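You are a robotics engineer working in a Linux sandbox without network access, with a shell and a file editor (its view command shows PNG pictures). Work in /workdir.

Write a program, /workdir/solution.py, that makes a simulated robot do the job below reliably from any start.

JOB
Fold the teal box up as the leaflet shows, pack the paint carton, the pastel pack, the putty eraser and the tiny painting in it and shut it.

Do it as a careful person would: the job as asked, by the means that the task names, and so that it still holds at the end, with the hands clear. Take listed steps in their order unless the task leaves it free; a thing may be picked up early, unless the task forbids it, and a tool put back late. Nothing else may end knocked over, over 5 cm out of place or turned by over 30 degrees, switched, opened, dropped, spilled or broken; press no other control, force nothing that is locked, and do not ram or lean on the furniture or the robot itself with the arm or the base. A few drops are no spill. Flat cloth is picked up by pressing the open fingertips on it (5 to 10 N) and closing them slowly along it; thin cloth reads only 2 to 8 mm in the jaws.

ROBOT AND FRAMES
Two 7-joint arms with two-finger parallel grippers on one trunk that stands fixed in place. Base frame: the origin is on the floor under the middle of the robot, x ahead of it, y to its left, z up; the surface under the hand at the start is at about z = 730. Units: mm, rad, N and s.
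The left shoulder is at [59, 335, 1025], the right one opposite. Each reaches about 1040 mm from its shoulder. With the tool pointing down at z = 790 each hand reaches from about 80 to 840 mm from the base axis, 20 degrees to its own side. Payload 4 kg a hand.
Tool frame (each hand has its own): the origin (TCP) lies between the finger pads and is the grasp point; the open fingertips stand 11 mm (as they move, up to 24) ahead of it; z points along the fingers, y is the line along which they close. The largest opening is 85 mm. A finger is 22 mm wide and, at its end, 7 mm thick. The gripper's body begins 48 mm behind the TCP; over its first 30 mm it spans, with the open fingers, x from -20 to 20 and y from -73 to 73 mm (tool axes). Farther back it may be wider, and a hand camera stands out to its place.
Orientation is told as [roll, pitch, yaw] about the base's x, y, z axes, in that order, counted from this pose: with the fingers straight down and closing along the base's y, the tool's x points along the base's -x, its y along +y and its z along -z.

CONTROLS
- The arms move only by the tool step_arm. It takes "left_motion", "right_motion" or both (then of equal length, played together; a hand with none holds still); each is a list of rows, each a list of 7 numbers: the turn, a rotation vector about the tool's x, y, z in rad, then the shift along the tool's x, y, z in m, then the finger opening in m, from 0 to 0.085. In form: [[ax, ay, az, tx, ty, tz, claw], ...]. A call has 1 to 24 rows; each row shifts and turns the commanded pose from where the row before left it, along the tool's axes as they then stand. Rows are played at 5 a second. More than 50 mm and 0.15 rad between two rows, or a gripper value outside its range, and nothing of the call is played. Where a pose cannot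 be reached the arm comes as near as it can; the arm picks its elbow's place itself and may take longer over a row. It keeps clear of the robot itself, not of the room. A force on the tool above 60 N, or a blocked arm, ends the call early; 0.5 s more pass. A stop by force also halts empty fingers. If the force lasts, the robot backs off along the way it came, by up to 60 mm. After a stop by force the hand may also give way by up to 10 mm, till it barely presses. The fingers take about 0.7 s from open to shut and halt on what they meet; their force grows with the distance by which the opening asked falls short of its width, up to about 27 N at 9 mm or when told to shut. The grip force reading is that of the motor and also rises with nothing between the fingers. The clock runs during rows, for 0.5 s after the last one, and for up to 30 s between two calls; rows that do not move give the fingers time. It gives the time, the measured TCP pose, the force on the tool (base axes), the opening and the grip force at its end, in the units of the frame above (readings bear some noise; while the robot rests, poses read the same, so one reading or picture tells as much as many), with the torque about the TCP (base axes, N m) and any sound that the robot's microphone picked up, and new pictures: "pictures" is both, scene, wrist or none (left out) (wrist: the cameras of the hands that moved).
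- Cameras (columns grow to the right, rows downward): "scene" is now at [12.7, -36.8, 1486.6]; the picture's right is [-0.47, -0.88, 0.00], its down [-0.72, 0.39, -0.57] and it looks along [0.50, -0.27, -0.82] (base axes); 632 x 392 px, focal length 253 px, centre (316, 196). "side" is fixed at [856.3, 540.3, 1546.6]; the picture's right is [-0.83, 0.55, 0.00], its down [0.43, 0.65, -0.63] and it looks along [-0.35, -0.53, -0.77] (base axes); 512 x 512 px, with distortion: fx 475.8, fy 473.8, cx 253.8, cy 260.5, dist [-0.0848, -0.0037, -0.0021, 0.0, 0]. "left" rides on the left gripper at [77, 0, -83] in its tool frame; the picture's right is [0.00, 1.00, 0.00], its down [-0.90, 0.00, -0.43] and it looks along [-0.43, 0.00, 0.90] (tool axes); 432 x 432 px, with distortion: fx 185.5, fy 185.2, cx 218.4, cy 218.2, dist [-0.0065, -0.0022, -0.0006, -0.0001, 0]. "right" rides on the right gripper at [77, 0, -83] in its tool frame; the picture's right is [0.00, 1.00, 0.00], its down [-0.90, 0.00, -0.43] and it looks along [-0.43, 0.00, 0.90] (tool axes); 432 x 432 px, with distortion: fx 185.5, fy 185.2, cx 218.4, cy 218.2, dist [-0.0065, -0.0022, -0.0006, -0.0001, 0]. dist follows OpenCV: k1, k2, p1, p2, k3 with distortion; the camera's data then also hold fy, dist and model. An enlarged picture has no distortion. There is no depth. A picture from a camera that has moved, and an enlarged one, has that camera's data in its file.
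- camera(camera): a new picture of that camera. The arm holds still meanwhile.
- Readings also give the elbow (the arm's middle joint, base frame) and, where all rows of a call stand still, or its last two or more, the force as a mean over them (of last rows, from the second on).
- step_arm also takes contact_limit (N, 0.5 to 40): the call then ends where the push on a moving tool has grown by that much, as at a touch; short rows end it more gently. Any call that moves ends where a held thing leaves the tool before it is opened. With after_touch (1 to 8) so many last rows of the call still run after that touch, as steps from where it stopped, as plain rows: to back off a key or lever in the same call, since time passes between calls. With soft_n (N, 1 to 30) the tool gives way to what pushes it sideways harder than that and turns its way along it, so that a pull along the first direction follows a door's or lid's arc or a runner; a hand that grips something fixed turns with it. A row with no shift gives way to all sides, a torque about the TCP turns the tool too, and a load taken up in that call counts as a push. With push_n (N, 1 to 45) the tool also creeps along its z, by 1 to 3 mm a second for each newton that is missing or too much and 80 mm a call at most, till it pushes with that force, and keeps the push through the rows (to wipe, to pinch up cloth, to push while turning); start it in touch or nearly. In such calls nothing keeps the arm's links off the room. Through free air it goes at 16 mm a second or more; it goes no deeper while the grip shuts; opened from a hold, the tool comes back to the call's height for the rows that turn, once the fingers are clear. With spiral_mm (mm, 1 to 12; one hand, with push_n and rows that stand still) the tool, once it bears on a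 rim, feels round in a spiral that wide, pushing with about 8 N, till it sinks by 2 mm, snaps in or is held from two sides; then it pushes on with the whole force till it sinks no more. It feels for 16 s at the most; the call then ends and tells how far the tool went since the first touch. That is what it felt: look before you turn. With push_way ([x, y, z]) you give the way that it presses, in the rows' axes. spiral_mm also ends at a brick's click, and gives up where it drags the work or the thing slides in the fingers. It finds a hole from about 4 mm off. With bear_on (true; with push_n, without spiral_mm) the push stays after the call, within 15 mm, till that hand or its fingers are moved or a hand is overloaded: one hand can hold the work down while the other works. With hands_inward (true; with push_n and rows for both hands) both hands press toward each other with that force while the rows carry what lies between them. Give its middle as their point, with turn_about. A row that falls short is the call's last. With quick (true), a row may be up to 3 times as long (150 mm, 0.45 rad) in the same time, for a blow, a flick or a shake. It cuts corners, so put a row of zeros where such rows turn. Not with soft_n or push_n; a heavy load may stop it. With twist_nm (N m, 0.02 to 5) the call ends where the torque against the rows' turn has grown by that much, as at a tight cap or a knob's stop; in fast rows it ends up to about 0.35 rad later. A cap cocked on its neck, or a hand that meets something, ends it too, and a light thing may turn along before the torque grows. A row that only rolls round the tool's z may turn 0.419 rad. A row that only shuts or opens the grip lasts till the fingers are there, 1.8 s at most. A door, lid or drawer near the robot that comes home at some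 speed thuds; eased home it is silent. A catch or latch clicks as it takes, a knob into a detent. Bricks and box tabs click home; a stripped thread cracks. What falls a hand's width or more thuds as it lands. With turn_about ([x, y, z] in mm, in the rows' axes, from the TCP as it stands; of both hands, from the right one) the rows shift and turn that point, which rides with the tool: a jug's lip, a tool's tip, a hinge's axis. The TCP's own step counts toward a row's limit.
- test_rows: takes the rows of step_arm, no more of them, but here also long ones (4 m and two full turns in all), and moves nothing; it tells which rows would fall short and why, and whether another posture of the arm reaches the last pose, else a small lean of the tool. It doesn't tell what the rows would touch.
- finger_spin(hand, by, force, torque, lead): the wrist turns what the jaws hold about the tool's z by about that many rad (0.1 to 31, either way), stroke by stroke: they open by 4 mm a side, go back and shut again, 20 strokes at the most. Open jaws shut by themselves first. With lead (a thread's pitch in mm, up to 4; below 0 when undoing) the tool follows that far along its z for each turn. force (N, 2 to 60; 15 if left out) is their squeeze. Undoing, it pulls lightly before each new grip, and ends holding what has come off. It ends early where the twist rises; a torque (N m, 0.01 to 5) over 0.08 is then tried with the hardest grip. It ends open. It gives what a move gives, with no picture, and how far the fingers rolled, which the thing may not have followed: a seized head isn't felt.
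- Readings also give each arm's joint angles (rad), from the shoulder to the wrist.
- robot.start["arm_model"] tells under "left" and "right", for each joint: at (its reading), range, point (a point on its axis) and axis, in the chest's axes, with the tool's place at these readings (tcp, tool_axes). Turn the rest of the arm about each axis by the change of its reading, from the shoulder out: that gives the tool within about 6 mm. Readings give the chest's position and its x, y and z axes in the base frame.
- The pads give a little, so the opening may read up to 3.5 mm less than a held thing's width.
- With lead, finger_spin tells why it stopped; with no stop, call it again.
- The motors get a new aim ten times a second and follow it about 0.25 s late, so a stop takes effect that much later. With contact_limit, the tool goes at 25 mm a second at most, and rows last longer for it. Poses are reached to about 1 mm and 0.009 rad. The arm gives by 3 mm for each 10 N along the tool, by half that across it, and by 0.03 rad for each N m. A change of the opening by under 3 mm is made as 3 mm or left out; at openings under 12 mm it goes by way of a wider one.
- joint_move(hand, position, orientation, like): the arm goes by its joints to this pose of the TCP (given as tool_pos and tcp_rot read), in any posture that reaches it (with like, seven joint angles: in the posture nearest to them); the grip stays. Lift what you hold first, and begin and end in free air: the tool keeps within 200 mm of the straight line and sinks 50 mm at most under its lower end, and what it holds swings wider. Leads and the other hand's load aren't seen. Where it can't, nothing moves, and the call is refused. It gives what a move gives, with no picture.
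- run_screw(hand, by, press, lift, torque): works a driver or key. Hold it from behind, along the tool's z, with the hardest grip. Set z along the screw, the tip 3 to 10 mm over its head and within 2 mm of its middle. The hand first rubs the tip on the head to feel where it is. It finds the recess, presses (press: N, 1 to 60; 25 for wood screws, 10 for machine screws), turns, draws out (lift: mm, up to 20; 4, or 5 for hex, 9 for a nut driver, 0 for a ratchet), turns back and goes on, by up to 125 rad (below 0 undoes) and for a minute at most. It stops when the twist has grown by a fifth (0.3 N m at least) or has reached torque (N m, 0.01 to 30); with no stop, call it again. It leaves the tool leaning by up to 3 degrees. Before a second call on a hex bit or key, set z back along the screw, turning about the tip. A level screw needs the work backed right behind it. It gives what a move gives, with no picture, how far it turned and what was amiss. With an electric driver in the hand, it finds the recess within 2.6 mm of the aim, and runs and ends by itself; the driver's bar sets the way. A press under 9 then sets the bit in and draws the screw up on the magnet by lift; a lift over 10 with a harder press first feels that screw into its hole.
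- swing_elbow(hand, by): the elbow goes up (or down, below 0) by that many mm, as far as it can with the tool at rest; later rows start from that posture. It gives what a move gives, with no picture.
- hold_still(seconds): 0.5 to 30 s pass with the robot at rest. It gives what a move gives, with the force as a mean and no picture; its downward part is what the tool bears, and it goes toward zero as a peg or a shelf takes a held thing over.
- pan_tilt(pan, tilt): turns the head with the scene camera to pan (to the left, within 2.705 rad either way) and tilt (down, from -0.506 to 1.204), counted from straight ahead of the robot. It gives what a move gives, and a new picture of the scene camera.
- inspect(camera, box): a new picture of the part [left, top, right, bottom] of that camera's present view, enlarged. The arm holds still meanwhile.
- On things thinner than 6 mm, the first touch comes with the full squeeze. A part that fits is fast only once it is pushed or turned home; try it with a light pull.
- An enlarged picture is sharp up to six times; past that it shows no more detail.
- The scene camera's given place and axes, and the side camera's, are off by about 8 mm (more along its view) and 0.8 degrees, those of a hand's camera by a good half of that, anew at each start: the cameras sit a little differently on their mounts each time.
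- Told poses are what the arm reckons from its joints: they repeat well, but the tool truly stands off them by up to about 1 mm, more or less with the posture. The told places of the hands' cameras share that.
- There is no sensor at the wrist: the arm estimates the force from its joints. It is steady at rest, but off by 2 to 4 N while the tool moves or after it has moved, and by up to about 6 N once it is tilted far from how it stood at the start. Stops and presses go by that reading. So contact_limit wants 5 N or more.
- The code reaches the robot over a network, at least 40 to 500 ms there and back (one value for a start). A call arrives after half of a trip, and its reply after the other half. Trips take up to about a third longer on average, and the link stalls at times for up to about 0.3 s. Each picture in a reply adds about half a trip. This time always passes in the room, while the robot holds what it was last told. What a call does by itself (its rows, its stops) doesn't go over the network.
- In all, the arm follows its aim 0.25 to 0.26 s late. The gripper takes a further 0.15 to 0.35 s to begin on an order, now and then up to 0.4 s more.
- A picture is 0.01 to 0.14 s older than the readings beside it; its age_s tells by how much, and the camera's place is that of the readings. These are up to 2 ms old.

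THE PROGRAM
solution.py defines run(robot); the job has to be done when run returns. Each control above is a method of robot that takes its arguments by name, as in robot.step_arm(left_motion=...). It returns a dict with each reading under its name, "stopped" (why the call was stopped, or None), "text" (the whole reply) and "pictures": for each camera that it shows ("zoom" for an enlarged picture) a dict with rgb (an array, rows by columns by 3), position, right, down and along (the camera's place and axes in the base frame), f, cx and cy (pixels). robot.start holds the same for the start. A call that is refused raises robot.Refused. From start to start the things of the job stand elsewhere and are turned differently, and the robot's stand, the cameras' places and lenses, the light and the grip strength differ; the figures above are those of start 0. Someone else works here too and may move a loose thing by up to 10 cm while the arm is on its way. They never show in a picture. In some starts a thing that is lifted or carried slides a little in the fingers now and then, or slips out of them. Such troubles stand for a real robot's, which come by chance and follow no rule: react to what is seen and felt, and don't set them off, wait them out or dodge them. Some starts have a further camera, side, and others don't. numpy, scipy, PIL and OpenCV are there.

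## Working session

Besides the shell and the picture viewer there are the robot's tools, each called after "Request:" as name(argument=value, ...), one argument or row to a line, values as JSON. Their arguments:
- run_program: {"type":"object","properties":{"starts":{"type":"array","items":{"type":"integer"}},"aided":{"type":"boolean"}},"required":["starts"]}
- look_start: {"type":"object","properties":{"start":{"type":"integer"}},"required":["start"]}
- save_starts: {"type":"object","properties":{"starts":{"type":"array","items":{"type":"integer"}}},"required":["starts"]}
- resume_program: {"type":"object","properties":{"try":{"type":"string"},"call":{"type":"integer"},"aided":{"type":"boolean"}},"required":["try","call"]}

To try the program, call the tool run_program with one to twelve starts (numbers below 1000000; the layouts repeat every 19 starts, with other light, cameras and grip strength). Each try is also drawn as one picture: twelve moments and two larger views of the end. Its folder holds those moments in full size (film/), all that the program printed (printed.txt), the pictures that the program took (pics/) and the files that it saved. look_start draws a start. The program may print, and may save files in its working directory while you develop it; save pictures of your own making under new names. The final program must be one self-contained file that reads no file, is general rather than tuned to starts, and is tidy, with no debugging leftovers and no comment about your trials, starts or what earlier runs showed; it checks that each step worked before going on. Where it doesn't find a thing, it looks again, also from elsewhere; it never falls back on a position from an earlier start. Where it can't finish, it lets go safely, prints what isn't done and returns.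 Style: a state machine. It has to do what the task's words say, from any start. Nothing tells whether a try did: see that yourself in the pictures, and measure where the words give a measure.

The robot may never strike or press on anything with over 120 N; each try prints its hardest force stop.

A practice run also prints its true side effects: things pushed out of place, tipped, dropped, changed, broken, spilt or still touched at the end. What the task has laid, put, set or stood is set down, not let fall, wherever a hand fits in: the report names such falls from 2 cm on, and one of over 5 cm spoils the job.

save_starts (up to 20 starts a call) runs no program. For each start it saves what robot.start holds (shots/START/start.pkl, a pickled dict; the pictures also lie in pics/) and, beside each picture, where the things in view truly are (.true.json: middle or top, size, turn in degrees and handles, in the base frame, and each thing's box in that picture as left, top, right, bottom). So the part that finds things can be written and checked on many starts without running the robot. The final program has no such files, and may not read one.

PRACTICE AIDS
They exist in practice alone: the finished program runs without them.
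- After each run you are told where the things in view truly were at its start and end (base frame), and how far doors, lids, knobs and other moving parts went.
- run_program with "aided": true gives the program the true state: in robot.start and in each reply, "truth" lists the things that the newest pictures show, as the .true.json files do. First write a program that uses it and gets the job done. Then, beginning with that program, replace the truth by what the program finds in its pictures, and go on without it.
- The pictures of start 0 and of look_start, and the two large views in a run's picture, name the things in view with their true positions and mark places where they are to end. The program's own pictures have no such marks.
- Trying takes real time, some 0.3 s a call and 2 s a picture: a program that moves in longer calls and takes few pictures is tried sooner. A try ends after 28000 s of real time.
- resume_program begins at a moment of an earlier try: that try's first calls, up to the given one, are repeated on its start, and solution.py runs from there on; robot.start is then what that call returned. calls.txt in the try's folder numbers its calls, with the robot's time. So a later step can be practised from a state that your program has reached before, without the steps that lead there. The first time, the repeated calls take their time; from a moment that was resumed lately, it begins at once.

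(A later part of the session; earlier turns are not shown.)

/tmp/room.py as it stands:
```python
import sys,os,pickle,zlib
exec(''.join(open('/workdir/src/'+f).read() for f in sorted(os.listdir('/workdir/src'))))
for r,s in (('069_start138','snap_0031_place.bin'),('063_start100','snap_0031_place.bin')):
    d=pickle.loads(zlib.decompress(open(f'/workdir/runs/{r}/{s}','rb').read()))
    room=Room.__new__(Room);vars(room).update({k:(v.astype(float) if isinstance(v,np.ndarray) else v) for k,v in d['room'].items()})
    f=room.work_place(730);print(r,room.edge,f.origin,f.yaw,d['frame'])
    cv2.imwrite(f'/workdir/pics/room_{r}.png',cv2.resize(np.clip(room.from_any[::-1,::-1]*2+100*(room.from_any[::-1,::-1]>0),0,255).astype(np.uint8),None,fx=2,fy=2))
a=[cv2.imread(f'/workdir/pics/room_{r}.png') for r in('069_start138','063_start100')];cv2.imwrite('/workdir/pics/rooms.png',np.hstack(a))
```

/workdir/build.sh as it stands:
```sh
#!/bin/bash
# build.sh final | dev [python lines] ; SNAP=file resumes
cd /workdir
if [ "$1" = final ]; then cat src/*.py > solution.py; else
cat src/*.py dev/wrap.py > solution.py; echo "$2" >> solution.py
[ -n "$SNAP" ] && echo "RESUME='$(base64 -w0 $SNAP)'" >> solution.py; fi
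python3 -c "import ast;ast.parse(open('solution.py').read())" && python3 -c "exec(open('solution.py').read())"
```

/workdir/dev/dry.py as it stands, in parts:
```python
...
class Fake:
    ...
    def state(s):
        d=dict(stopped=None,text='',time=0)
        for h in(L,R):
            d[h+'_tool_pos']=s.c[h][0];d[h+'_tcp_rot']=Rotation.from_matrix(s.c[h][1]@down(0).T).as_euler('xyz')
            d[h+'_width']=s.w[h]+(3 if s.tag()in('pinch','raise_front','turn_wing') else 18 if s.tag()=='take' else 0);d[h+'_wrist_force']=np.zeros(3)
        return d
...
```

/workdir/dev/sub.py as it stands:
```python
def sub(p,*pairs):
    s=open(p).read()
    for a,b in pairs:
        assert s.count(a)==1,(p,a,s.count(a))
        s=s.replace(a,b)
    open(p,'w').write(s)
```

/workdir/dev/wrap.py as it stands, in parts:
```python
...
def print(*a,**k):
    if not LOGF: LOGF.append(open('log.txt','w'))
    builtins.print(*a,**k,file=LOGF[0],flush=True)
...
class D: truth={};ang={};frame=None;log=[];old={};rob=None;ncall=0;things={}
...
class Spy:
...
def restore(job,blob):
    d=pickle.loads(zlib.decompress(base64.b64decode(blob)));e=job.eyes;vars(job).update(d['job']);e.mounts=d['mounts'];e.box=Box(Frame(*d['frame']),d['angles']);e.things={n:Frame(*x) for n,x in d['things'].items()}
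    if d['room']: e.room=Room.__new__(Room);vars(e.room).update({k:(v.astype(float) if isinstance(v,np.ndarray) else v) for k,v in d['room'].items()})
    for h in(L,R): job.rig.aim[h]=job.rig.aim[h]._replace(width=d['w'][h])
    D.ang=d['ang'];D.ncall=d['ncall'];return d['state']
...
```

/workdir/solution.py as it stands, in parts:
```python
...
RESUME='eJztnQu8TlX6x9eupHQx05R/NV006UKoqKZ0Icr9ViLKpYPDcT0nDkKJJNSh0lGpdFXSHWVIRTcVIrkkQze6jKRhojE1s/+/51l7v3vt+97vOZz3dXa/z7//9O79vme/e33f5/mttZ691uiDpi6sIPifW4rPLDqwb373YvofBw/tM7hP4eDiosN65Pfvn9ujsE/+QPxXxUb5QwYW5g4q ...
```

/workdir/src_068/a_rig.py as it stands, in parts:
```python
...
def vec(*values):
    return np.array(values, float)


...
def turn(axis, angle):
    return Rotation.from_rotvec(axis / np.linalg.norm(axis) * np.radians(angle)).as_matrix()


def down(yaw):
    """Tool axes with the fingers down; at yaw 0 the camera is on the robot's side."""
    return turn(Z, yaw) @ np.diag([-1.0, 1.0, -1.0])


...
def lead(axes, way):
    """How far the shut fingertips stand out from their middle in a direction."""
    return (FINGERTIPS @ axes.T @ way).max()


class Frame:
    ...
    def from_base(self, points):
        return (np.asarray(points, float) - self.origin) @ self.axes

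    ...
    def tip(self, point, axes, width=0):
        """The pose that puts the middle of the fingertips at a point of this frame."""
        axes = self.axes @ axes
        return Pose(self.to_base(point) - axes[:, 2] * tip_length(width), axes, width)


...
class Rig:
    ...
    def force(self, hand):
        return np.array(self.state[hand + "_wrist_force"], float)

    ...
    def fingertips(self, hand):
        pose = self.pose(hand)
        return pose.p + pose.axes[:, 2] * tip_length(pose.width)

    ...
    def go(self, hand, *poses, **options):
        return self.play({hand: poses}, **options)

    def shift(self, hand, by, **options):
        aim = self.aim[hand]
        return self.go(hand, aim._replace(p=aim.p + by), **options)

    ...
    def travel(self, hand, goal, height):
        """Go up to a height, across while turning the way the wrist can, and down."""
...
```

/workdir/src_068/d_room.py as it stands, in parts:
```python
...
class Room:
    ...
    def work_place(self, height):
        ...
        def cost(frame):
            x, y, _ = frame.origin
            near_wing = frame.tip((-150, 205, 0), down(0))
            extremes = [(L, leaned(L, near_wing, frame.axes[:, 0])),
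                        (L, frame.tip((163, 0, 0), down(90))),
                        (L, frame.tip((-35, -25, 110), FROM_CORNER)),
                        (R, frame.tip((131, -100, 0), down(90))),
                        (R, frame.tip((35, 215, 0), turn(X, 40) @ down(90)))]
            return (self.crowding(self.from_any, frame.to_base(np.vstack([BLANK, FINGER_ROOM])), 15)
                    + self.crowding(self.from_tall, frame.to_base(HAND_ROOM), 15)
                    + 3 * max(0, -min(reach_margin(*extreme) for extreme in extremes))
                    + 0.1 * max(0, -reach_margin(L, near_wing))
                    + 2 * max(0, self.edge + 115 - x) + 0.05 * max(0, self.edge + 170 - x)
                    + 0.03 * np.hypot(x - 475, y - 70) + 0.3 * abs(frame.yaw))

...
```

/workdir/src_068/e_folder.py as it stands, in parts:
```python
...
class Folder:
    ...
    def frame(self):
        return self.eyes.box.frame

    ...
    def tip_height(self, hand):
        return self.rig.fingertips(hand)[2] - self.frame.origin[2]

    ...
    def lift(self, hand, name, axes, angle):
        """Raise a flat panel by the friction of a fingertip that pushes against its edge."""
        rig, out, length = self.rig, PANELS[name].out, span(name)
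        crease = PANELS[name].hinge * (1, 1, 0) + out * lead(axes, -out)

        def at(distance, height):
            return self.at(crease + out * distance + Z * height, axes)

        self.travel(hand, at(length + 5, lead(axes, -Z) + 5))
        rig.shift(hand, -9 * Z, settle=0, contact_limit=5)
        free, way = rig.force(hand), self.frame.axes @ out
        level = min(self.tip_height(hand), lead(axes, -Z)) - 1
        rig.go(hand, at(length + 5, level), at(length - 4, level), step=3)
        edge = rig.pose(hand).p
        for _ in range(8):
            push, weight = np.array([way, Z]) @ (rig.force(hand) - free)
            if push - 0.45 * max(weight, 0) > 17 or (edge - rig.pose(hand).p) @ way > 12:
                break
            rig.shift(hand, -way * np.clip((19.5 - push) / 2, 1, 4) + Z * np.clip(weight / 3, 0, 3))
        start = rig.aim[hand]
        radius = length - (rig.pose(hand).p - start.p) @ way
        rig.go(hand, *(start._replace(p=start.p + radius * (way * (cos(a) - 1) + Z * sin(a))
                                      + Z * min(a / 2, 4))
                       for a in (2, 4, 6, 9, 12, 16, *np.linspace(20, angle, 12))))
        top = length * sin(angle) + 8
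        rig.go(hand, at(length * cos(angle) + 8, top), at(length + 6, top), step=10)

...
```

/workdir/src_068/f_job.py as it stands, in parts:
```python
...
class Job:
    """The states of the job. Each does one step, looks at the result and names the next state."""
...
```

Request:
resume_program(
  try="069_start138",
  call=58,
  aided=true,
)

```text
start 138: the program ran to its end; ended at 172 s after 11 calls; force stops 0; side effects: set box is still touched; picture: runs/070_start138/film.png
truly, at the start (base frame, mm): teal box middle [590.0, -10.0, 731.0], turned -4.0 degrees; paint carton middle [646.0, -318.0, 740.0], turned 36.0 degrees; teal box inside top [590.0, -9.0, 733.0], turned -4.0 degrees; pastel pack middle [550.0, -450.0, 739.0], turned 19.0 degrees; putty eraser middle [789.0, -275.0, 738.0], turned 154.0 degrees; tiny painting middle [781.0, -464.0, 738.0], turned -92.0 degrees; teal box left side middle [465.0, -2.0, 731.0], turned to 0.0 degrees (shut 90.0, open 0.0); teal box left back ear middle [471.0, 103.0, 731.0], turned to 0.0 degrees (shut 90.0, open 0.0); teal box left front ear middle [458.0, -109.0, 731.0], turned to -0.0 degrees (shut 90.0, open 0.0); teal box back wall middle [597.0, 95.0, 731.0], turned to -0.0 degrees (shut 90.0, open 0.0); teal box front wall middle [583.0, -116.0, 731.0], turned to -0.0 degrees (shut 90.0, open 0.0); teal box wall top middle [581.0, -143.0, 731.0], turned to -0.0 degrees (shut 90.0, open 0.0); teal box left lid wing middle [488.0, 206.0, 731.0], turned to 0.0 degrees (shut 90.0, open 0.0); teal box inner wall middle [580.0, -170.0, 731.0], turned to 0.0 degrees (shut 90.0, open 0.0); teal box lid middle [603.0, 196.0, 731.0], turned to 0.0 degrees (shut 90.0, open 0.0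); teal box right side middle [715.0, -18.0, 731.0], turned to 0.0 degrees (shut 90.0, open 0.0)
truly, at the end (base frame, mm): teal box middle [570.0, 79.0, 731.0], turned 0.0 degrees; paint carton middle [646.0, -318.0, 740.0], turned 36.0 degrees; teal box inside top [570.0, 81.0, 733.0], turned 0.0 degrees; pastel pack middle [550.0, -450.0, 739.0], turned 19.0 degrees; putty eraser middle [789.0, -275.0, 738.0], turned 154.0 degrees; tiny painting middle [781.0, -464.0, 738.0], turned -92.0 degrees; teal box left side middle [444.0, 78.0, 731.0], turned to 0.1 degrees (shut 90.0, open 0.0); teal box front wall middle [570.0, -27.0, 732.0], turned to 0.2 degrees (shut 90.0, open 0.0); teal box left front ear middle [445.0, -29.0, 732.0], turned to 0.0 degrees (shut 90.0, open 0.0); teal box back wall middle [569.0, 185.0, 731.0], turned to 0.1 degrees (shut 90.0, open 0.0); teal box left back ear middle [444.0, 183.0, 732.0], turned to 0.1 degrees (shut 90.0, open 0.0); teal box wall top middle [571.0, -54.0, 732.0], turned to -0.0 degrees (shut 90.0, open 0.0); teal box inner wall middle [571.0, -81.0, 732.0], turned to -0.0 degrees (shut 90.0, open 0.0); teal box right side middle [695.0, 79.0, 731.0], turned to 0.0 degrees (shut 90.0, open 0.0); teal box right front ear middle [696.0, -28.0, 732.0], turned to 0.0 degrees (shut 90.0, open 0.0); teal box right back ear middle [695.0, 185.0, 732.0], turned to 0.1 degrees (shut 90.0, open 0.0)
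truly, parts that move: teal box left side turns from 90 (shut) to 0 (open) degrees: 0 at the start, 0 to 0.1 on the way, 0.1 at the end; teal box left back ear turns from 90 (shut) to 0 (open) degrees: 0 at the start, 0 to 0.1 on the way, 0.1 at the end; teal box left front ear turns from 90 (shut) to 0 (open) degrees: -0 at the start, -0 to -0 on the way, 0 at the end; teal box back wall turns from 90 (shut) to 0 (open) degrees: -0 at the start, -0 to 0.1 on the way, 0.1 at the end; teal box front wall turns from 90 (shut) to 0 (open) degrees: -0 at the start, -0 to 0.2 on the way, 0.2 at the end; teal box wall top turns from 90 (shut) to 0 (open) degrees: -0 at the start, -0 to -0 on the way, -0 at the end; teal box left lid wing turns from 90 (shut) to 0 (open) degrees: 0 at the start, 0 to 0 on the way, 0 at the end; teal box inner wall turns from 90 (shut) to 0 (open) degrees: 0 at the start, 0 to 0 on the way, -0 at the end
END sides #69 t171 LS=0 LBE=0 LFE=0 BW=0 FW=0 WT=-0 LWg=0 IW=-0 LID=0 RS=0 FL=-0 RWg=-0 RBE=0 RFE=0 | survey1 place2 sides2 | stops 0
```

```bash
cd /workdir && cut -c1-260 runs/070_start138/log.txt
```

```text
== sides #58 t145
  #59 tip[732.5  79.8 734.8] aim[732.2  80.9 759.5] p[732.4  80.5 758.8] rot[-0.1  1.8 90.2] aimrot[-0.   2.  90.1] w0.0 F[2.4 1.3 0.3] T[-0.2  1.2  1.5] q[ 16.  76. -16.  27.  14.  78.  66.]
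  #60 tip[732.   80.  730.3] aim[731.9  80.7 754.3] p[731.9  80.7 754.3] rot[-0.2  1.7 90.2] aimrot[-0.2  1.7 90.2] w0.0 F[1.8 0.7 3.1] T[0.6 1.  2.1] q[ 16.  76. -16.  27.  14.  77.  66.]
  #61 tip[724.6  80.7 730.4] aim[723.2  80.9 753.3] p[724.5  81.6 754.4] rot[-0.1  2.1 90.2] aimrot[-0.   2.  90.1] w0.0 F[4.  1.3 2.7] T[0.7 1.1 0.7] q[ 16.  74. -16.  32.  14.  74.  66.]
  #62 tip[721.7  80.7 733. ] aim[719.2  80.9 753.3] p[721.6  81.6 757. ] rot[-0.3  2.2 90.1] aimrot[-0.   2.  90.1] w0.0 F[3.8 1.7 5.2] T[-0.4  0.3  0.3] q[ 16.  73. -16.  34.  14.  73.  65.]
  #63 tip[717.7  80.6 733.2] aim[715.2  80.9 754. ] p[717.5  81.5 757.2] rot[-0.4  2.2 90.2] aimrot[-0.   2.  90.1] w0.0 F[3.  1.2 5.4] T[ 0.  -1.   0.2] q[ 16.  72. -17.  36.  14.  72.  65.]
  #64 tip[712.7  80.6 733.2] aim[711.2  80.9 754.8] p[712.6  81.5 757.2] rot[-0.2  2.1 90.2] aimrot[-0.   2.  90.1] w0.0 F[2.2 0.9 4.5] T[0.7 0.  1.7] q[ 15.  71. -17.  38.  14.  71.  65.]
  #65 tip[709.2  80.4 733.1] aim[707.2  80.9 755.2] p[709.1  81.3 757.1] rot[-0.3  2.1 90.2] aimrot[-0.   2.  90.1] w0.0 F[1.8 1.2 4.7] T[ 0.9 -1.3  1.6] q[ 15.  71. -17.  40.  14.  70.  64.]
  #66 tip[674.1  80.9 780.3] aim[673.   80.8 803.8] p[674.1  81.8 804.3] rot[ 0.   2.2 90.2] aimrot[-0.   2.  90.1] w0.0 F[ 0.3  0.7 -0.3] T[-0.6 -0.2  1.2] q[ 15.  62. -17.  51.  14.  68.  62.]
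  #67 tip[734.2  80.5 784.2] aim[733.2  80.9 808.4] p[734.2  81.4 808.2] rot[ 0.   2.2 90.1] aimrot[-0.   2.  90.1] w0.0 F[-1.1  0.6  2.7] T[-1.  -2.9  1.4] q[ 17.  74. -16.  22.  14.  84.  67.]
   lift (4.8,0.2 F2,3) (-2.7,0.3 F4,3) (-5.5,2.9 F4,5) (-9.6,3.1 F3,5) (-14.5,3.1 F2,4) (-18.0,3.0 F2,5) (-53.1,50.2 F0,-0)
  #68 tip[629.  160.2 965.3] aim[627.6 159.9 975.6] p[629.  160.2 975.9] rot[-0.1  0.2  0. ] aimrot[0.  0.  0.1] w84.7 F[0.4 2.2 2. ] T[-1.3 -1.7  2.6] q[  2.  47. -34.  56.  24.  84. 150.]
  #69 sh 0.96 mv [ 0.1 -0.3] err [1.3 0.8] -0.2 |  | RS 2/0
== sides #69 t171
END sides #69 t171 LS=0 LBE=0 LFE=0 BW=0 FW=0 WT=-0 LWg=0 IW=-0 LID=0 RS=0 FL=-0 RWg=-0 RBE=0 RFE=0
```

```bash
cd /workdir && cat > dev/x4.py <<'EOF'
def run(robot):
    D.rob=robot=Spy(robot);job=Job(robot);restore(job,RESUME);f=job.folder;rig=job.rig
    out=X;hand=L
    for lean,deep,v in ((2,1,0),(0,1,0),(2,4,0),(0,1,25)):
        axes=turn(X,-lean)@down(90)
        crease=vec(101.5,v,0)+out*lead(axes,-out)
        at=lambda d,h:f.at(crease+out*d+Z*h,axes)
        f.travel(hand,at(53,5),30);rig.shift(hand,-9*Z,settle=0,contact_limit=5)
        level=min(f.tip_height(hand),lead(axes,-Z))-deep
        rig.go(hand,at(53,level),at(48,level),step=3)
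        print('\n',lean,deep,v,np.degrees(rig.state['left_tcp_rot']),end=' ')
        for k in range(9):
            rig.go(hand,at(48-1.5*k,level),settle=2);t=f.frame.from_base(rig.fingertips(hand));F=rig.force(hand)
            print(f'({t[0]-156.5:.1f},{t[2]:.1f} F{F[0]:.0f},{F[2]:.0f})',end='')
        rig.go(hand,at(53,8))
    builtins.print(open('log.txt').read())
EOF
SNAP=runs/069_start138/snap_0058_sides.bin ./build.sh dev "$(cat dev/x4.py)"
```

```text
(no output)
```

Request:
resume_program(
  try="069_start138",
  call=58,
  aided=true,
)

```text
start 138: the program ran to its end; ended at 230 s after 52 calls; force stops 0; side effects: set box is still touched; picture: runs/071_start138/film.png
truly, at the start (base frame, mm): teal box middle [590.0, -10.0, 731.0], turned -4.0 degrees; paint carton middle [646.0, -318.0, 740.0], turned 36.0 degrees; teal box inside top [590.0, -9.0, 733.0], turned -4.0 degrees; pastel pack middle [550.0, -450.0, 739.0], turned 19.0 degrees; putty eraser middle [789.0, -275.0, 738.0], turned 154.0 degrees; tiny painting middle [781.0, -464.0, 738.0], turned -92.0 degrees; teal box left side middle [465.0, -2.0, 731.0], turned to 0.0 degrees (shut 90.0, open 0.0); teal box left back ear middle [471.0, 103.0, 731.0], turned to 0.0 degrees (shut 90.0, open 0.0); teal box left front ear middle [458.0, -109.0, 731.0], turned to -0.0 degrees (shut 90.0, open 0.0); teal box back wall middle [597.0, 95.0, 731.0], turned to -0.0 degrees (shut 90.0, open 0.0); teal box front wall middle [583.0, -116.0, 731.0], turned to -0.0 degrees (shut 90.0, open 0.0); teal box wall top middle [581.0, -143.0, 731.0], turned to -0.0 degrees (shut 90.0, open 0.0); teal box left lid wing middle [488.0, 206.0, 731.0], turned to 0.0 degrees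 (shut 90.0, open 0.0); teal box inner wall middle [580.0, -170.0, 731.0], turned to 0.0 degrees (shut 90.0, open 0.0); teal box lid middle [603.0, 196.0, 731.0], turned to 0.0 degrees (shut 90.0, open 0.0); teal box right side middle [715.0, -18.0, 731.0], turned to 0.0 degrees (shut 90.0, open 0.0)
truly, at the end (base frame, mm): teal box middle [568.0, 80.0, 731.0], turned 1.0 degrees; paint carton middle [646.0, -318.0, 740.0], turned 36.0 degrees; teal box inside top [568.0, 81.0, 733.0], turned 1.0 degrees; pastel pack middle [550.0, -450.0, 739.0], turned 19.0 degrees; putty eraser middle [789.0, -275.0, 738.0], turned 154.0 degrees; tiny painting middle [781.0, -464.0, 738.0], turned -92.0 degrees; teal box right side middle [694.0, 81.0, 732.0], turned to 1.2 degrees (shut 90.0, open 0.0); teal box left side middle [443.0, 78.0, 732.0], turned to 0.2 degrees (shut 90.0, open 0.0); teal box right back ear middle [692.0, 186.0, 732.0], turned to 0.1 degrees (shut 90.0, open 0.0); teal box front wall middle [570.0, -26.0, 732.0], turned to 0.2 degrees (shut 90.0, open 0.0); teal box left front ear middle [444.0, -29.0, 732.0], turned to 0.0 degrees (shut 90.0, open 0.0); teal box back wall middle [567.0, 185.0, 731.0], turned to 0.1 degrees (shut 90.0, open 0.0); teal box left back ear middle [442.0, 183.0, 732.0], turned to 0.1 degrees (shut 90.0, open 0.0); teal box wall top middle [570.0, -54.0, 732.0], turned to -0.0 degrees (shut 90.0, open 0.0); teal box right front ear middle [695.0, -26.0, 732.0], turned to 0.0 degrees (shut 90.0, open 0.0); teal box inner wall middle [570.0, -80.0, 732.0], turned to -0.0 degrees (shut 90.0, open 0.0)
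truly, parts that move: teal box left side turns from 90 (shut) to 0 (open) degrees: 0 at the start, 0 to 0.2 on the way, 0.2 at the end; teal box left back ear turns from 90 (shut) to 0 (open) degrees: 0 at the start, 0 to 0.1 on the way, 0.1 at the end; teal box left front ear turns from 90 (shut) to 0 (open) degrees: -0 at the start, -0 to -0 on the way, 0 at the end; teal box back wall turns from 90 (shut) to 0 (open) degrees: -0 at the start, -0 to 0.1 on the way, 0.1 at the end; teal box front wall turns from 90 (shut) to 0 (open) degrees: -0 at the start, -0 to 0.2 on the way, 0.2 at the end; teal box wall top turns from 90 (shut) to 0 (open) degrees: -0 at the start, -0 to -0 on the way, -0 at the end; teal box left lid wing turns from 90 (shut) to 0 (open) degrees: 0 at the start, 0 to 0 on the way, 0 at the end; teal box inner wall turns from 90 (shut) to 0 (open) degrees: 0 at the start, 0 to 0 on the way, -0 at the end

 2 1 0 [-0.1  2.3 90.4] (1.6,0.3 F1,4)(-0.1,0.2 F1,4)(-1.3,0.3 F2,4)(-2.1,0.4 F5,3)(-2.3,0.5 F7,2)(-2.6,0.4 F10,2)(-2.8,0.8 F11,1)(-3.3,1.7 F12,1)(-3.7,1.9 F15,1)
 0 1 0 [-0.3  0.  90.1] (1.2,0.2 F3,3)(-0.7,0.1 F4,4)(-2.1,-0.3 F4,4)(-2.3,-0.3 F6,4)(-2.6,0.0 F8,3)(-3.1,0.0 F10,2)(-3.3,0.1 F12,2)(-3.7,1.1 F16,1)(-3.9,1.2 F16,1)
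 2 4 0 [-0.4  2.3 90.1] (3.2,0.4 F4,7)(1.3,0.4 F4,7)(-0.3,0.4 F3,6)(-1.2,0.4 F4,7)(-2.6,0.3 F4,7)(-3.0,0.3 F7,6)(-3.1,0.4 F9,5)(-3.5,0.5 F10,4)(-3.8,0.5 F14,4)
 0 1 25 [-0.2 -0.1 89.9] (-0.0,0.0 F1,3)(-1.0,0.0 F2,3)(-2.7,0.0 F2,4)(-3.1,0.0 F5,3)(-3.1,0.0 F6,3)(-3.5,0.1 F9,2)(-3.9,0.3 F12,1)(-4.2,0.4 F12,1)(-4.6,1.1 F13,0)
```

```bash
cd /workdir && python3 - <<'EOF'
exec(open('dev/sub.py').read())
sub('src/e_folder.py',
("""        rig.go(hand, at(length + 5, level), at(length - 4, level), step=3)
""","""        # A quick step makes an outstretched arm hop over the edge.
        rig.go(hand, at(length + 5, level), at(length - 4, level), step=1)
"""),
("""            rig.shift(hand, -way * np.clip((19.5 - push) / 2, 1, 4) + Z * np.clip(weight / 3, 0, 3))
""","""            rig.shift(hand, Z * np.clip(weight / 3, 0, 3) - way * np.clip((19.5 - push) / 2, 1, 4),
                      step=1)
"""))
sub('src/d_room.py',("(L, frame.tip((163, 0, 0), down(90))),","(L, frame.tip((175, 0, 0), down(90))),"))
EOF
python3 /tmp/room.py
SNAP=runs/069_start138/snap_0058_sides.bin ./build.sh dev ""
```

```text
069_start138 400.0 [560.  90. 730.] 0 (np.float64(590.9142608294073), np.float64(-9.602762517131284), np.float64(-3.8376736900775477), np.float64(730.098852464283))
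063_start100 395.0 [560.  90. 730.] 0 (np.float64(590.225961608875), np.float64(-9.697436026096458), np.float64(-3.6443760752724756), np.float64(729.7989604693659))
```

Request:
resume_program(
  try="069_start138",
  call=58,
  aided=true,
)

```text
start 138: the program ran to its end; ended at 489 s after 126 calls; force stops 0; side effects: none; picture: runs/072_start138/film.png
truly, at the start (base frame, mm): teal box middle [590.0, -10.0, 731.0], turned -4.0 degrees; paint carton middle [646.0, -318.0, 740.0], turned 36.0 degrees; teal box inside top [590.0, -9.0, 733.0], turned -4.0 degrees; pastel pack middle [550.0, -450.0, 739.0], turned 19.0 degrees; putty eraser middle [789.0, -275.0, 738.0], turned 154.0 degrees; tiny painting middle [781.0, -464.0, 738.0], turned -92.0 degrees; teal box left side middle [465.0, -2.0, 731.0], turned to 0.0 degrees (shut 90.0, open 0.0); teal box left back ear middle [471.0, 103.0, 731.0], turned to 0.0 degrees (shut 90.0, open 0.0); teal box left front ear middle [458.0, -109.0, 731.0], turned to -0.0 degrees (shut 90.0, open 0.0); teal box back wall middle [597.0, 95.0, 731.0], turned to -0.0 degrees (shut 90.0, open 0.0); teal box front wall middle [583.0, -116.0, 731.0], turned to -0.0 degrees (shut 90.0, open 0.0); teal box wall top middle [581.0, -143.0, 731.0], turned to -0.0 degrees (shut 90.0, open 0.0); teal box left lid wing middle [488.0, 206.0, 731.0], turned to 0.0 degrees (shut 90.0, open 0.0); teal box inner wall middle [580.0, -170.0, 731.0], turned to 0.0 degrees (shut 90.0, open 0.0); teal box lid middle [603.0, 196.0, 731.0], turned to 0.0 degrees (shut 90.0, open 0.0); teal box right side middle [715.0, -18.0, 731.0], turned to 0.0 degrees (shut 90.0, open 0.0)
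truly, at the end (base frame, mm): teal box middle [569.0, 79.0, 731.0], turned 0.0 degrees; paint carton middle [646.0, -318.0, 740.0], turned 36.0 degrees; teal box inside top [569.0, 80.0, 733.0], turned 0.0 degrees; pastel pack middle [550.0, -450.0, 739.0], turned 19.0 degrees; putty eraser middle [789.0, -275.0, 738.0], turned 154.0 degrees; tiny painting middle [781.0, -464.0, 738.0], turned -92.0 degrees; teal box front wall middle [570.0, -27.0, 732.0], turned to 0.1 degrees (shut 90.0, open 0.0); teal box wall top middle [570.0, -55.0, 732.0], turned to -0.0 degrees (shut 90.0, open 0.0); teal box left front ear middle [444.0, -29.0, 732.0], turned to 0.1 degrees (shut 90.0, open 0.0); teal box inner wall middle [570.0, -81.0, 732.0], turned to -0.0 degrees (shut 90.0, open 0.0); teal box left side middle [444.0, 78.0, 732.0], turned to 0.3 degrees (shut 90.0, open 0.0); teal box right front ear middle [695.0, -28.0, 732.0], turned to 0.0 degrees (shut 90.0, open 0.0); teal box back wall middle [569.0, 184.0, 732.0], turned to 0.0 degrees (shut 90.0, open 0.0); teal box right back ear middle [694.0, 184.0, 732.0], turned to 0.2 degrees (shut 90.0, open 0.0); teal box right side middle [695.0, 79.0, 732.0], turned to 0.0 degrees (shut 90.0, open 0.0); teal box left back ear middle [443.0, 183.0, 732.0], turned to 0.2 degrees (shut 90.0, open 0.0)
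truly, parts that move: teal box left side turns from 90 (shut) to 0 (open) degrees: 0 at the start, 0 to 0.3 on the way, 0.3 at the end; teal box left back ear turns from 90 (shut) to 0 (open) degrees: 0 at the start, 0 to 0.2 on the way, 0.2 at the end; teal box left front ear turns from 90 (shut) to 0 (open) degrees: -0 at the start, -0 to 0.1 on the way, 0.1 at the end; teal box back wall turns from 90 (shut) to 0 (open) degrees: -0 at the start, -0 to 0.1 on the way, 0 at the end; teal box front wall turns from 90 (shut) to 0 (open) degrees: -0 at the start, -0 to 0.2 on the way, 0.1 at the end; teal box wall top turns from 90 (shut) to 0 (open) degrees: -0 at the start, -0 to -0 on the way, -0 at the end; teal box left lid wing turns from 90 (shut) to 0 (open) degrees: 0 at the start, 0 to 0 on the way, 0 at the end; teal box inner wall turns from 90 (shut) to 0 (open) degrees: 0 at the start, 0 to 0 on the way, -0 at the end
END sides #184 t489 LS=0 LBE=0 LFE=0 BW=0 FW=0 WT=-0 LWg=0 IW=-0 LID=0 RS=0 FL=-0 RWg=-0 RBE=0 RFE=0 | survey1 place2 sides13 | stops 0  GIVEUP the step 'sides' keeps failing
```

```bash
cd /workdir && grep lift runs/072_start138/log.txt | cut -c1-200 | head -6
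```

```text
   lift (5.5,0.3 F2,5) (-3.9,0.7 F2,4) (-5.7,2.8 F2,6) (-10.3,2.9 F4,5) (-13.8,3.1 F4,4) (-18.2,3.2 F4,5) (-54.1,48.9 F2,1)
   lift (4.1,0.3 F0,3) (-2.9,0.7 F0,4) (-6.2,2.9 F2,5) (-10.7,3.1 F2,4) (-14.6,3.2 F2,5) (-18.6,3.2 F3,6) (-54.4,50.6 F1,1)
   lift (4.1,0.6 F1,4) (-3.1,0.3 F4,3) (-5.5,2.6 F4,5) (-10.0,3.0 F4,4) (-13.6,3.1 F4,5) (-17.5,3.0 F3,5) (-53.2,48.0 F2,1)
   lift (4.5,0.3 F-1,4) (-3.4,0.7 F3,5) (-6.1,2.9 F5,6) (-9.9,3.2 F6,7) (-15.1,3.4 F5,4) (-18.2,3.3 F4,5) (-54.6,49.5 F0,1)
   lift (3.2,0.4 F-0,4) (-3.3,0.7 F5,4) (-6.0,3.0 F6,5) (-10.1,3.3 F5,4) (-14.5,3.3 F5,5) (-18.0,3.1 F5,5) (-54.0,49.5 F1,2)
   lift (3.5,0.3 F-1,5) (-2.1,1.0 F1,4) (-5.2,2.7 F2,4) (-9.4,2.9 F2,5) (-13.0,3.0 F2,4) (-17.2,3.2 F2,4) (-52.3,46.6 F1,1)
```

```bash
cd /workdir && cat > dev/x4.py <<'EOF'
def run(robot):
    D.rob=robot=Spy(robot);job=Job(robot);restore(job,RESUME);f=job.folder;rig=job.rig
    out=X;hand=L;pics=[]
    for lean,deep,first,stp in ((2,1,4,4),(0,1,4,4),(2,1,0,4),(2,1,4,1.5),(2,3,4,4),(-2,1,4,4),(4,1,4,4)):
        axes=turn(X,-lean)@down(90)
        crease=vec(101.5,0,0)+out*lead(axes,-out)
        at=lambda d,h:f.at(crease+out*d+Z*h,axes)
        f.travel(hand,at(53,5),30);rig.shift(hand,-9*Z,settle=0,contact_limit=5)
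        level=min(f.tip_height(hand),lead(axes,-Z))-deep
        rig.go(hand,at(53,level),at(48-first,level),step=3)
        print('\n',lean,deep,first,stp,np.degrees(rig.state['left_tcp_rot']),end=' ')
        for k,d in enumerate(np.arange(first,12.1,stp)):
            if k: rig.go(hand,at(48-d,level),settle=1)
            t=f.frame.from_base(rig.fingertips(hand));F=rig.force(hand)
            print(f'({t[0]-156.5:.1f},{t[2]:.1f} F{F[0]:.0f},{F[2]:.0f})',end='')
            if not pics or len(pics)<3: pics.append(robot.inspect(camera=L,box=[178,200,258,280])['pictures']['zoom']['rgb'])
        rig.go(hand,at(53,8))
    cv2.imwrite('zoom.png',np.hstack(pics)[...,::-1])
    builtins.print(open('log.txt').read())
EOF
SNAP=runs/069_start138/snap_0058_sides.bin ./build.sh dev "$(cat dev/x4.py)"
```

```text
(no output)
```

Request:
resume_program(
  try="069_start138",
  call=58,
  aided=true,
)

```text
start 138: the program ran to its end; ended at 221 s after 49 calls; force stops 0; side effects: set box is still touched; picture: runs/073_start138/film.png
truly, at the start (base frame, mm): teal box middle [590.0, -10.0, 731.0], turned -4.0 degrees; paint carton middle [646.0, -318.0, 740.0], turned 36.0 degrees; teal box inside top [590.0, -9.0, 733.0], turned -4.0 degrees; pastel pack middle [550.0, -450.0, 739.0], turned 19.0 degrees; putty eraser middle [789.0, -275.0, 738.0], turned 154.0 degrees; tiny painting middle [781.0, -464.0, 738.0], turned -92.0 degrees; teal box left side middle [465.0, -2.0, 731.0], turned to 0.0 degrees (shut 90.0, open 0.0); teal box left back ear middle [471.0, 103.0, 731.0], turned to 0.0 degrees (shut 90.0, open 0.0); teal box left front ear middle [458.0, -109.0, 731.0], turned to -0.0 degrees (shut 90.0, open 0.0); teal box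 back wall middle [597.0, 95.0, 731.0], turned to -0.0 degrees (shut 90.0, open 0.0); teal box front wall middle [583.0, -116.0, 731.0], turned to -0.0 degrees (shut 90.0, open 0.0); teal box wall top middle [581.0, -143.0, 731.0], turned to -0.0 degrees (shut 90.0, open 0.0); teal box left lid wing middle [488.0, 206.0, 731.0], turned to 0.0 degrees (shut 90.0, open 0.0); teal box inner wall middle [580.0, -170.0, 731.0], turned to 0.0 degrees (shut 90.0, open 0.0); teal box lid middle [603.0, 196.0, 731.0], turned to 0.0 degrees (shut 90.0, open 0.0); teal box right side middle [715.0, -18.0, 731.0], turned to 0.0 degrees (shut 90.0, open 0.0)
truly, at the end (base frame, mm): teal box middle [569.0, 80.0, 731.0], turned 1.0 degrees; paint carton middle [646.0, -318.0, 740.0], turned 36.0 degrees; teal box inside top [569.0, 81.0, 733.0], turned 1.0 degrees; pastel pack middle [550.0, -450.0, 739.0], turned 19.0 degrees; putty eraser middle [789.0, -275.0, 738.0], turned 154.0 degrees; tiny painting middle [781.0, -464.0, 738.0], turned -92.0 degrees; teal box right side middle [694.0, 81.0, 731.0], turned to 0.0 degrees (shut 90.0, open 0.0); teal box left side middle [443.0, 78.0, 732.0], turned to 0.1 degrees (shut 90.0, open 0.0); teal box front wall middle [570.0, -26.0, 732.0], turned to 0.2 degrees (shut 90.0, open 0.0); teal box right back ear middle [693.0, 186.0, 732.0], turned to 0.1 degrees (shut 90.0, open 0.0); teal box right front ear middle [695.0, -26.0, 732.0], turned to 0.0 degrees (shut 90.0, open 0.0); teal box left front ear middle [444.0, -29.0, 732.0], turned to 0.0 degrees (shut 90.0, open 0.0); teal box back wall middle [567.0, 185.0, 731.0], turned to 0.1 degrees (shut 90.0, open 0.0); teal box left back ear middle [442.0, 183.0, 732.0], turned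 to 0.1 degrees (shut 90.0, open 0.0); teal box wall top middle [570.0, -54.0, 732.0], turned to -0.0 degrees (shut 90.0, open 0.0); teal box inner wall middle [571.0, -80.0, 732.0], turned to -0.0 degrees (shut 90.0, open 0.0)
truly, parts that move: teal box left side turns from 90 (shut) to 0 (open) degrees: 0 at the start, 0 to 0.1 on the way, 0.1 at the end; teal box left back ear turns from 90 (shut) to 0 (open) degrees: 0 at the start, 0 to 0.1 on the way, 0.1 at the end; teal box left front ear turns from 90 (shut) to 0 (open) degrees: -0 at the start, -0 to -0 on the way, 0 at the end; teal box back wall turns from 90 (shut) to 0 (open) degrees: -0 at the start, -0 to 0.1 on the way, 0.1 at the end; teal box front wall turns from 90 (shut) to 0 (open) degrees: -0 at the start, -0 to 0.2 on the way, 0.2 at the end; teal box wall top turns from 90 (shut) to 0 (open) degrees: -0 at the start, -0 to -0 on the way, -0 at the end; teal box left lid wing turns from 90 (shut) to 0 (open) degrees: 0 at the start, 0 to 0 on the way, 0 at the end; teal box inner wall turns from 90 (shut) to 0 (open) degrees: 0 at the start, 0 to 0 on the way, -0 at the end

 2 1 4 4 [-0.3  1.9 89.8] (-2.7,1.0 F2,3)(-5.7,2.9 F3,5)(-8.9,3.0 F2,5)
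 0 1 4 4 [-0.2  0.2 90.2] (-1.8,0.2 F4,2)(-2.6,0.2 F11,1)(-3.8,2.6 F15,1)
 2 1 0 4 [-0.2  2.3 89.7] (0.6,0.2 F2,2)(-2.2,0.2 F4,2)(-3.0,0.5 F10,-0)(-3.8,1.6 F16,-1)
 2 1 4 1.5 [ 0.1  1.8 89.9] (-2.5,0.4 F4,1)(-2.8,0.5 F7,0)(-3.0,0.4 F9,-1)(-3.4,0.4 F11,-2)(-3.6,0.9 F13,-2)(-3.9,2.0 F14,-2)
 2 3 4 4 [-0.6  2.1 90.3] (-1.5,0.3 F4,5)(-3.3,0.4 F9,4)(-3.9,0.5 F15,2)
 -2 1 4 4 [-0.2 -1.9 90. ] (-2.9,0.3 F6,4)(-3.4,0.5 F11,2)(-4.1,2.0 F16,2)
 4 1 4 4 [-0.2  4.1 90.3] (-2.7,1.1 F4,3)(-6.2,2.7 F4,4)(-9.4,3.4 F5,5)
```

```bash
cd /workdir && cp src_068/e_folder.py src/e_folder.py && python3 - <<'EOF'
exec(open('dev/sub.py').read())
sub('src/e_folder.py',
("""        level = min(self.tip_height(hand), lead(axes, -Z)) - 1
""","""        # Pressed on the table, the fingertip cannot ride up over the edge.
        level = min(self.tip_height(hand), lead(axes, -Z)) - 3
"""))
EOF
grep -h -A1 " lift" runs/069_start144/log.txt runs/069_start137/log.txt runs/069_start139/log.txt | grep -v "^--" | sed 's/.*|  *\([A-Z]* [0-9]*\/[0-9?]*\)$/      \1/' | cut -c1-220
SNAP=runs/069_start138/snap_0058_sides.bin ./build.sh dev ""
```

```text
   lift (5.1,0.1 F-2,1) (-1.4,0.0 F2,3) (-1.9,0.2 F6,2) (-2.4,2.5 F11,-0) (-3.2,3.0 F14,-0) (-3.8,4.0 F14,0) (-5.1,4.5 F18,-0) (-36.6,44.7 F6,11)
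      RS 32/34
   lift (4.1,-0.2 F0,-1) (-0.3,-0.1 F10,6) (-0.4,0.1 F16,1) (-1.1,0.3 F19,-0) (-39.8,43.8 F2,0)
      LS 2/0
   lift (5.6,0.0 F1,1) (-0.1,0.2 F9,6) (-0.2,0.3 F14,4) (-0.3,0.0 F18,2) (-1.2,0.0 F19,1) (-36.5,46.8 F10,17)
      LS 34/36
   lift (5.2,-0.1 F-0,3) (-1.9,-0.2 F4,3) (-2.5,-0.2 F11,6) (-3.2,-0.2 F16,5) (-4.0,-0.1 F18,6) (-52.7,42.6 F3,10)
  #166 sh 0.91 mv [-0.  2.] err [ 0.9 -0.7] 0.1 | WT=3 | IW 34/-0?
   lift (5.6,0.1 F-2,1) (-1.4,0.1 F1,3) (-2.0,-0.1 F9,3) (-3.6,0.5 F13,-1) (-4.9,0.3 F16,1) (-43.9,35.6 F1,2)
      FL 45/46
   lift (6.2,0.2 F1,2) (-1.6,0.0 F4,4) (-2.6,0.7 F11,0) (-2.9,1.9 F15,0) (-3.6,3.0 F17,0) (-4.1,3.4 F19,0) (-36.5,45.6 F8,10)
      RS 32/34
   lift (4.6,0.1 F-2,2) (1.0,-0.1 F8,6) (0.9,0.0 F13,5) (0.0,0.1 F17,6) (-0.8,0.6 F16,1) (-39.9,42.7 F-0,0)
      LS 2/0
   lift (5.4,-0.0 F-1,0) (0.5,-0.1 F9,6) (0.4,0.0 F13,5) (-0.2,0.4 F16,2) (-0.7,0.5 F17,2) (-38.1,45.8 F5,10)
      LS 34/38
   lift (4.8,-0.1 F-0,2) (-1.6,-0.2 F4,2) (-2.1,-0.2 F9,4) (-2.7,-0.3 F13,4) (-3.3,-0.5 F16,5) (-4.1,-0.2 F17,3) (-4.6,-0.2 F17,2) (-53.4,42.0 F3,7)
  #169 sh 0.92 mv [0.6 2.3] err [-0.2 -0.1] -0.2 | WT=2 | IW 38/-0?
   lift (5.1,-0.0 F2,2) (-2.2,-0.2 F5,4) (-2.7,0.0 F11,1) (-3.3,0.0 F15,1) (-3.7,0.4 F18,1) (-4.2,0.2 F20,1) (-45.3,32.4 F3,1)
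      FL 3/0
   lift (5.4,0.2 F0,2) (-2.0,0.2 F5,5) (-2.5,0.4 F9,2) (-3.0,0.1 F14,2) (-3.3,0.1 F17,1) (-3.7,0.3 F19,2) (-42.4,39.1 F5,17)
      FL 42/44
   lift (6.9,0.3 F0,-0) (-1.3,0.0 F3,0) (-2.0,0.0 F9,-1) (-2.5,1.5 F14,-1) (-3.1,2.9 F17,-1) (-3.7,3.9 F18,-1) (-36.1,45.3 F8,10)
      RS 30/34
   lift (4.3,0.2 F1,1) (-0.3,0.1 F8,5) (-0.3,0.2 F14,4) (-0.9,0.5 F18,2) (-1.3,0.5 F20,3) (-38.6,41.3 F4,1)
      LS 36/37
   lift (5.5,0.1 F0,0) (-1.7,0.1 F5,3) (-2.3,0.1 F11,5) (-2.9,0.1 F15,2) (-3.7,0.0 F18,1) (-53.1,42.8 F3,5)
  #156 sh 0.88 mv [0.4 1.9] err [-0.2 -0. ] -0.0 | WT=2 | IW 36/-0?
   lift (4.2,0.3 F-2,-1) (-1.2,-0.0 F2,3) (-1.6,0.1 F7,0) (-2.5,1.1 F12,-0) (-2.9,1.2 F15,-1) (-39.2,39.5 F3,14)
      FL 41/43
```

Request:
resume_program(
  try="069_start138",
  call=58,
  aided=true,
)

```text
start 138: the program ran to its end; ended at 441 s after 123 calls; force stops 0; side effects: none; picture: runs/074_start138/film.png
truly, at the start (base frame, mm): teal box middle [590.0, -10.0, 731.0], turned -4.0 degrees; paint carton middle [646.0, -318.0, 740.0], turned 36.0 degrees; teal box inside top [590.0, -9.0, 733.0], turned -4.0 degrees; pastel pack middle [550.0, -450.0, 739.0], turned 19.0 degrees; putty eraser middle [789.0, -275.0, 738.0], turned 154.0 degrees; tiny painting middle [781.0, -464.0, 738.0], turned -92.0 degrees; teal box left side middle [465.0, -2.0, 731.0], turned to 0.0 degrees (shut 90.0, open 0.0); teal box left back ear middle [471.0, 103.0, 731.0], turned to 0.0 degrees (shut 90.0, open 0.0); teal box left front ear middle [458.0, -109.0, 731.0], turned to -0.0 degrees (shut 90.0, open 0.0); teal box back wall middle [597.0, 95.0, 731.0], turned to -0.0 degrees (shut 90.0, open 0.0); teal box front wall middle [583.0, -116.0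, 731.0], turned to -0.0 degrees (shut 90.0, open 0.0); teal box wall top middle [581.0, -143.0, 731.0], turned to -0.0 degrees (shut 90.0, open 0.0); teal box left lid wing middle [488.0, 206.0, 731.0], turned to 0.0 degrees (shut 90.0, open 0.0); teal box inner wall middle [580.0, -170.0, 731.0], turned to 0.0 degrees (shut 90.0, open 0.0); teal box lid middle [603.0, 196.0, 731.0], turned to 0.0 degrees (shut 90.0, open 0.0); teal box right side middle [715.0, -18.0, 731.0], turned to 0.0 degrees (shut 90.0, open 0.0)
truly, at the end (base frame, mm): teal box middle [569.0, 78.0, 731.0], turned 0.0 degrees; paint carton middle [646.0, -318.0, 740.0], turned 36.0 degrees; teal box inside top [569.0, 80.0, 733.0], turned 0.0 degrees; pastel pack middle [550.0, -450.0, 739.0], turned 19.0 degrees; putty eraser middle [789.0, -275.0, 738.0], turned 154.0 degrees; tiny painting middle [781.0, -464.0, 738.0], turned -92.0 degrees; teal box front wall middle [570.0, -27.0, 732.0], turned to 0.1 degrees (shut 90.0, open 0.0); teal box wall top middle [570.0, -55.0, 732.0], turned to -0.0 degrees (shut 90.0, open 0.0); teal box left front ear middle [444.0, -30.0, 732.0], turned to 0.0 degrees (shut 90.0, open 0.0); teal box inner wall middle [570.0, -82.0, 732.0], turned to -0.0 degrees (shut 90.0, open 0.0); teal box left side middle [443.0, 78.0, 732.0], turned to 0.2 degrees (shut 90.0, open 0.0); teal box right front ear middle [695.0, -29.0, 732.0], turned to 0.0 degrees (shut 90.0, open 0.0); teal box back wall middle [569.0, 184.0, 732.0], turned to 0.0 degrees (shut 90.0, open 0.0); teal box right back ear middle [694.0, 184.0, 732.0], turned to 0.2 degrees (shut 90.0, open 0.0); teal box right side middle [695.0, 79.0, 732.0], turned to 0.0 degrees (shut 90.0, open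 0.0); teal box left back ear middle [443.0, 183.0, 732.0], turned to 0.2 degrees (shut 90.0, open 0.0)
truly, parts that move: teal box left side turns from 90 (shut) to 0 (open) degrees: 0 at the start, 0 to 0.2 on the way, 0.2 at the end; teal box left back ear turns from 90 (shut) to 0 (open) degrees: 0 at the start, 0 to 0.2 on the way, 0.2 at the end; teal box left front ear turns from 90 (shut) to 0 (open) degrees: -0 at the start, -0 to -0 on the way, 0 at the end; teal box back wall turns from 90 (shut) to 0 (open) degrees: -0 at the start, -0 to 0.1 on the way, 0 at the end; teal box front wall turns from 90 (shut) to 0 (open) degrees: -0 at the start, -0 to 0.2 on the way, 0.1 at the end; teal box wall top turns from 90 (shut) to 0 (open) degrees: -0 at the start, -0 to -0 on the way, -0 at the end; teal box left lid wing turns from 90 (shut) to 0 (open) degrees: 0 at the start, 0 to 0 on the way, 0 at the end; teal box inner wall turns from 90 (shut) to 0 (open) degrees: 0 at the start, 0 to 0 on the way, -0 at the end
END sides #181 t441 LS=0 LBE=0 LFE=0 BW=0 FW=0 WT=-0 LWg=0 IW=-0 LID=0 RS=0 FL=-0 RWg=-0 RBE=0 RFE=0 | survey1 place2 sides13 | stops 0  GIVEUP the step 'sides' keeps failing
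```

```bash
cd /workdir && grep lift runs/074_start138/log.txt | cut -c1-200 | head -6; grep -n "lead(axes, -Z)) -" solution.py
```

```text
   lift (5.4,0.3 F2,3) (-1.5,0.5 F5,5) (-4.9,2.7 F4,6) (-9.0,3.1 F4,5) (-13.8,3.2 F2,4) (-48.7,47.8 F1,2)
   lift (4.7,0.3 F0,2) (-2.3,0.5 F4,4) (-5.1,2.5 F4,3) (-8.6,3.1 F4,5) (-13.4,3.2 F3,5) (-18.3,3.1 F3,3) (-53.6,48.6 F1,1)
   lift (4.9,0.4 F0,5) (-2.0,0.4 F4,7) (-4.7,2.6 F4,6) (-8.5,3.2 F4,6) (-12.7,3.2 F3,5) (-16.5,3.1 F3,7) (-52.8,46.1 F2,-1)
   lift (4.1,0.3 F-1,6) (-2.4,0.4 F5,4) (-5.6,2.6 F6,6) (-9.0,3.0 F5,7) (-13.4,3.2 F4,7) (-16.6,2.9 F4,8) (-54.0,45.4 F2,1)
   lift (4.5,0.4 F2,4) (-1.2,0.4 F5,5) (-4.2,2.4 F6,7) (-8.5,3.1 F4,6) (-12.6,3.1 F3,6) (-17.1,3.3 F3,6) (-52.7,47.7 F1,-0)
   lift (4.1,0.3 F2,3) (-1.3,0.7 F5,6) (-4.7,2.6 F4,7) (-8.3,3.0 F4,7) (-14.0,3.1 F2,6) (-49.5,49.0 F3,1)
1030:        level = min(self.tip_height(hand), lead(axes, -Z)) - 3
```

View /workdir/runs/073_start138/zoom.png

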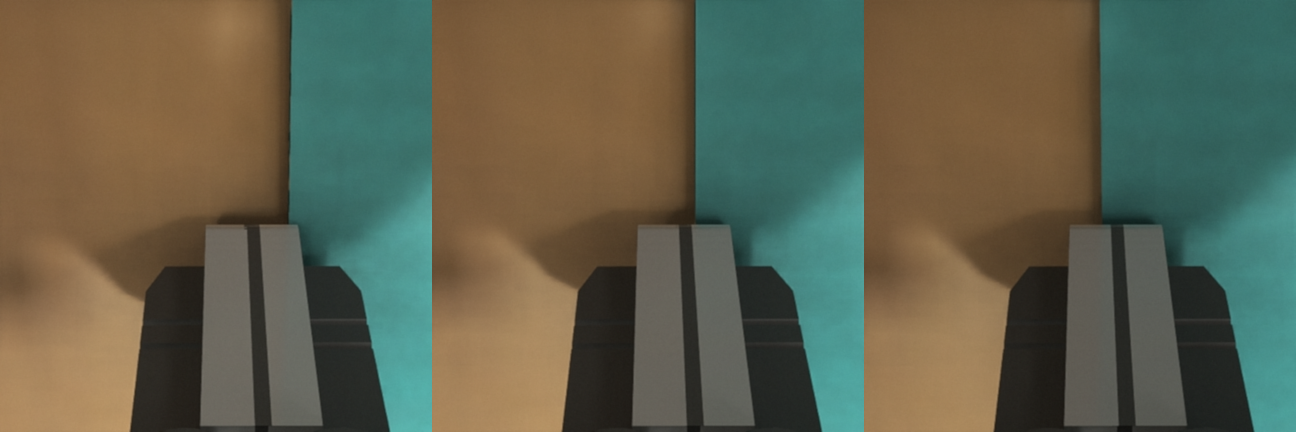

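```bash
cd /workdir && cat > dev/x4.py <<'EOF'
def run(robot):
    D.rob=robot=Spy(robot);job=Job(robot);restore(job,RESUME);f=job.folder;rig=job.rig
    out=X;hand=L;res=[]
    T=[(l,0,y,90) for l in (2,0,4,-2,8) for y in (0,-2,2)]+[(2,-3,0,90),(2,3,0,90),(2,0,0,0),(4,0,0,0),(8,0,0,0),(0,0,0,0),(2,0,0,90)]
    for lean,pitch,yaw,base in T:
        axes=turn(Y,pitch)@turn(X,-lean)@down(base+yaw)
        crease=vec(101.5,0,0)+out*lead(axes,-out)
        at=lambda d,h:f.at(crease+out*d+Z*h,axes)
        f.travel(hand,at(53,lead(axes,-Z)+5),30);rig.shift(hand,-9*Z,settle=0,contact_limit=5)
        level=min(f.tip_height(hand),lead(axes,-Z))-1
        rig.go(hand,at(53,level),at(44,level),step=3)
        s=f'{lean} {pitch} {yaw} {base} '
        for d in (4,8):
            if d>4: rig.go(hand,at(48-d,level),settle=1)
            t=f.frame.from_base(rig.fingertips(hand));F=rig.force(hand)
            s+=f'({t[0]-149.5-lead(axes,-out):.1f},{t[2]-lead(axes,-Z):.1f} F{F[0]:.0f},{F[2]:.0f})'
        res.append(s+(' HOP' if t[2]-lead(axes,-Z)>2 and F[0]<7 else ''))
        rig.go(hand,at(53,8))
    builtins.print('\n'.join(res))
EOF
SNAP=runs/069_start138/snap_0058_sides.bin ./build.sh dev "$(cat dev/x4.py)"
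```

```text
(no output)
```

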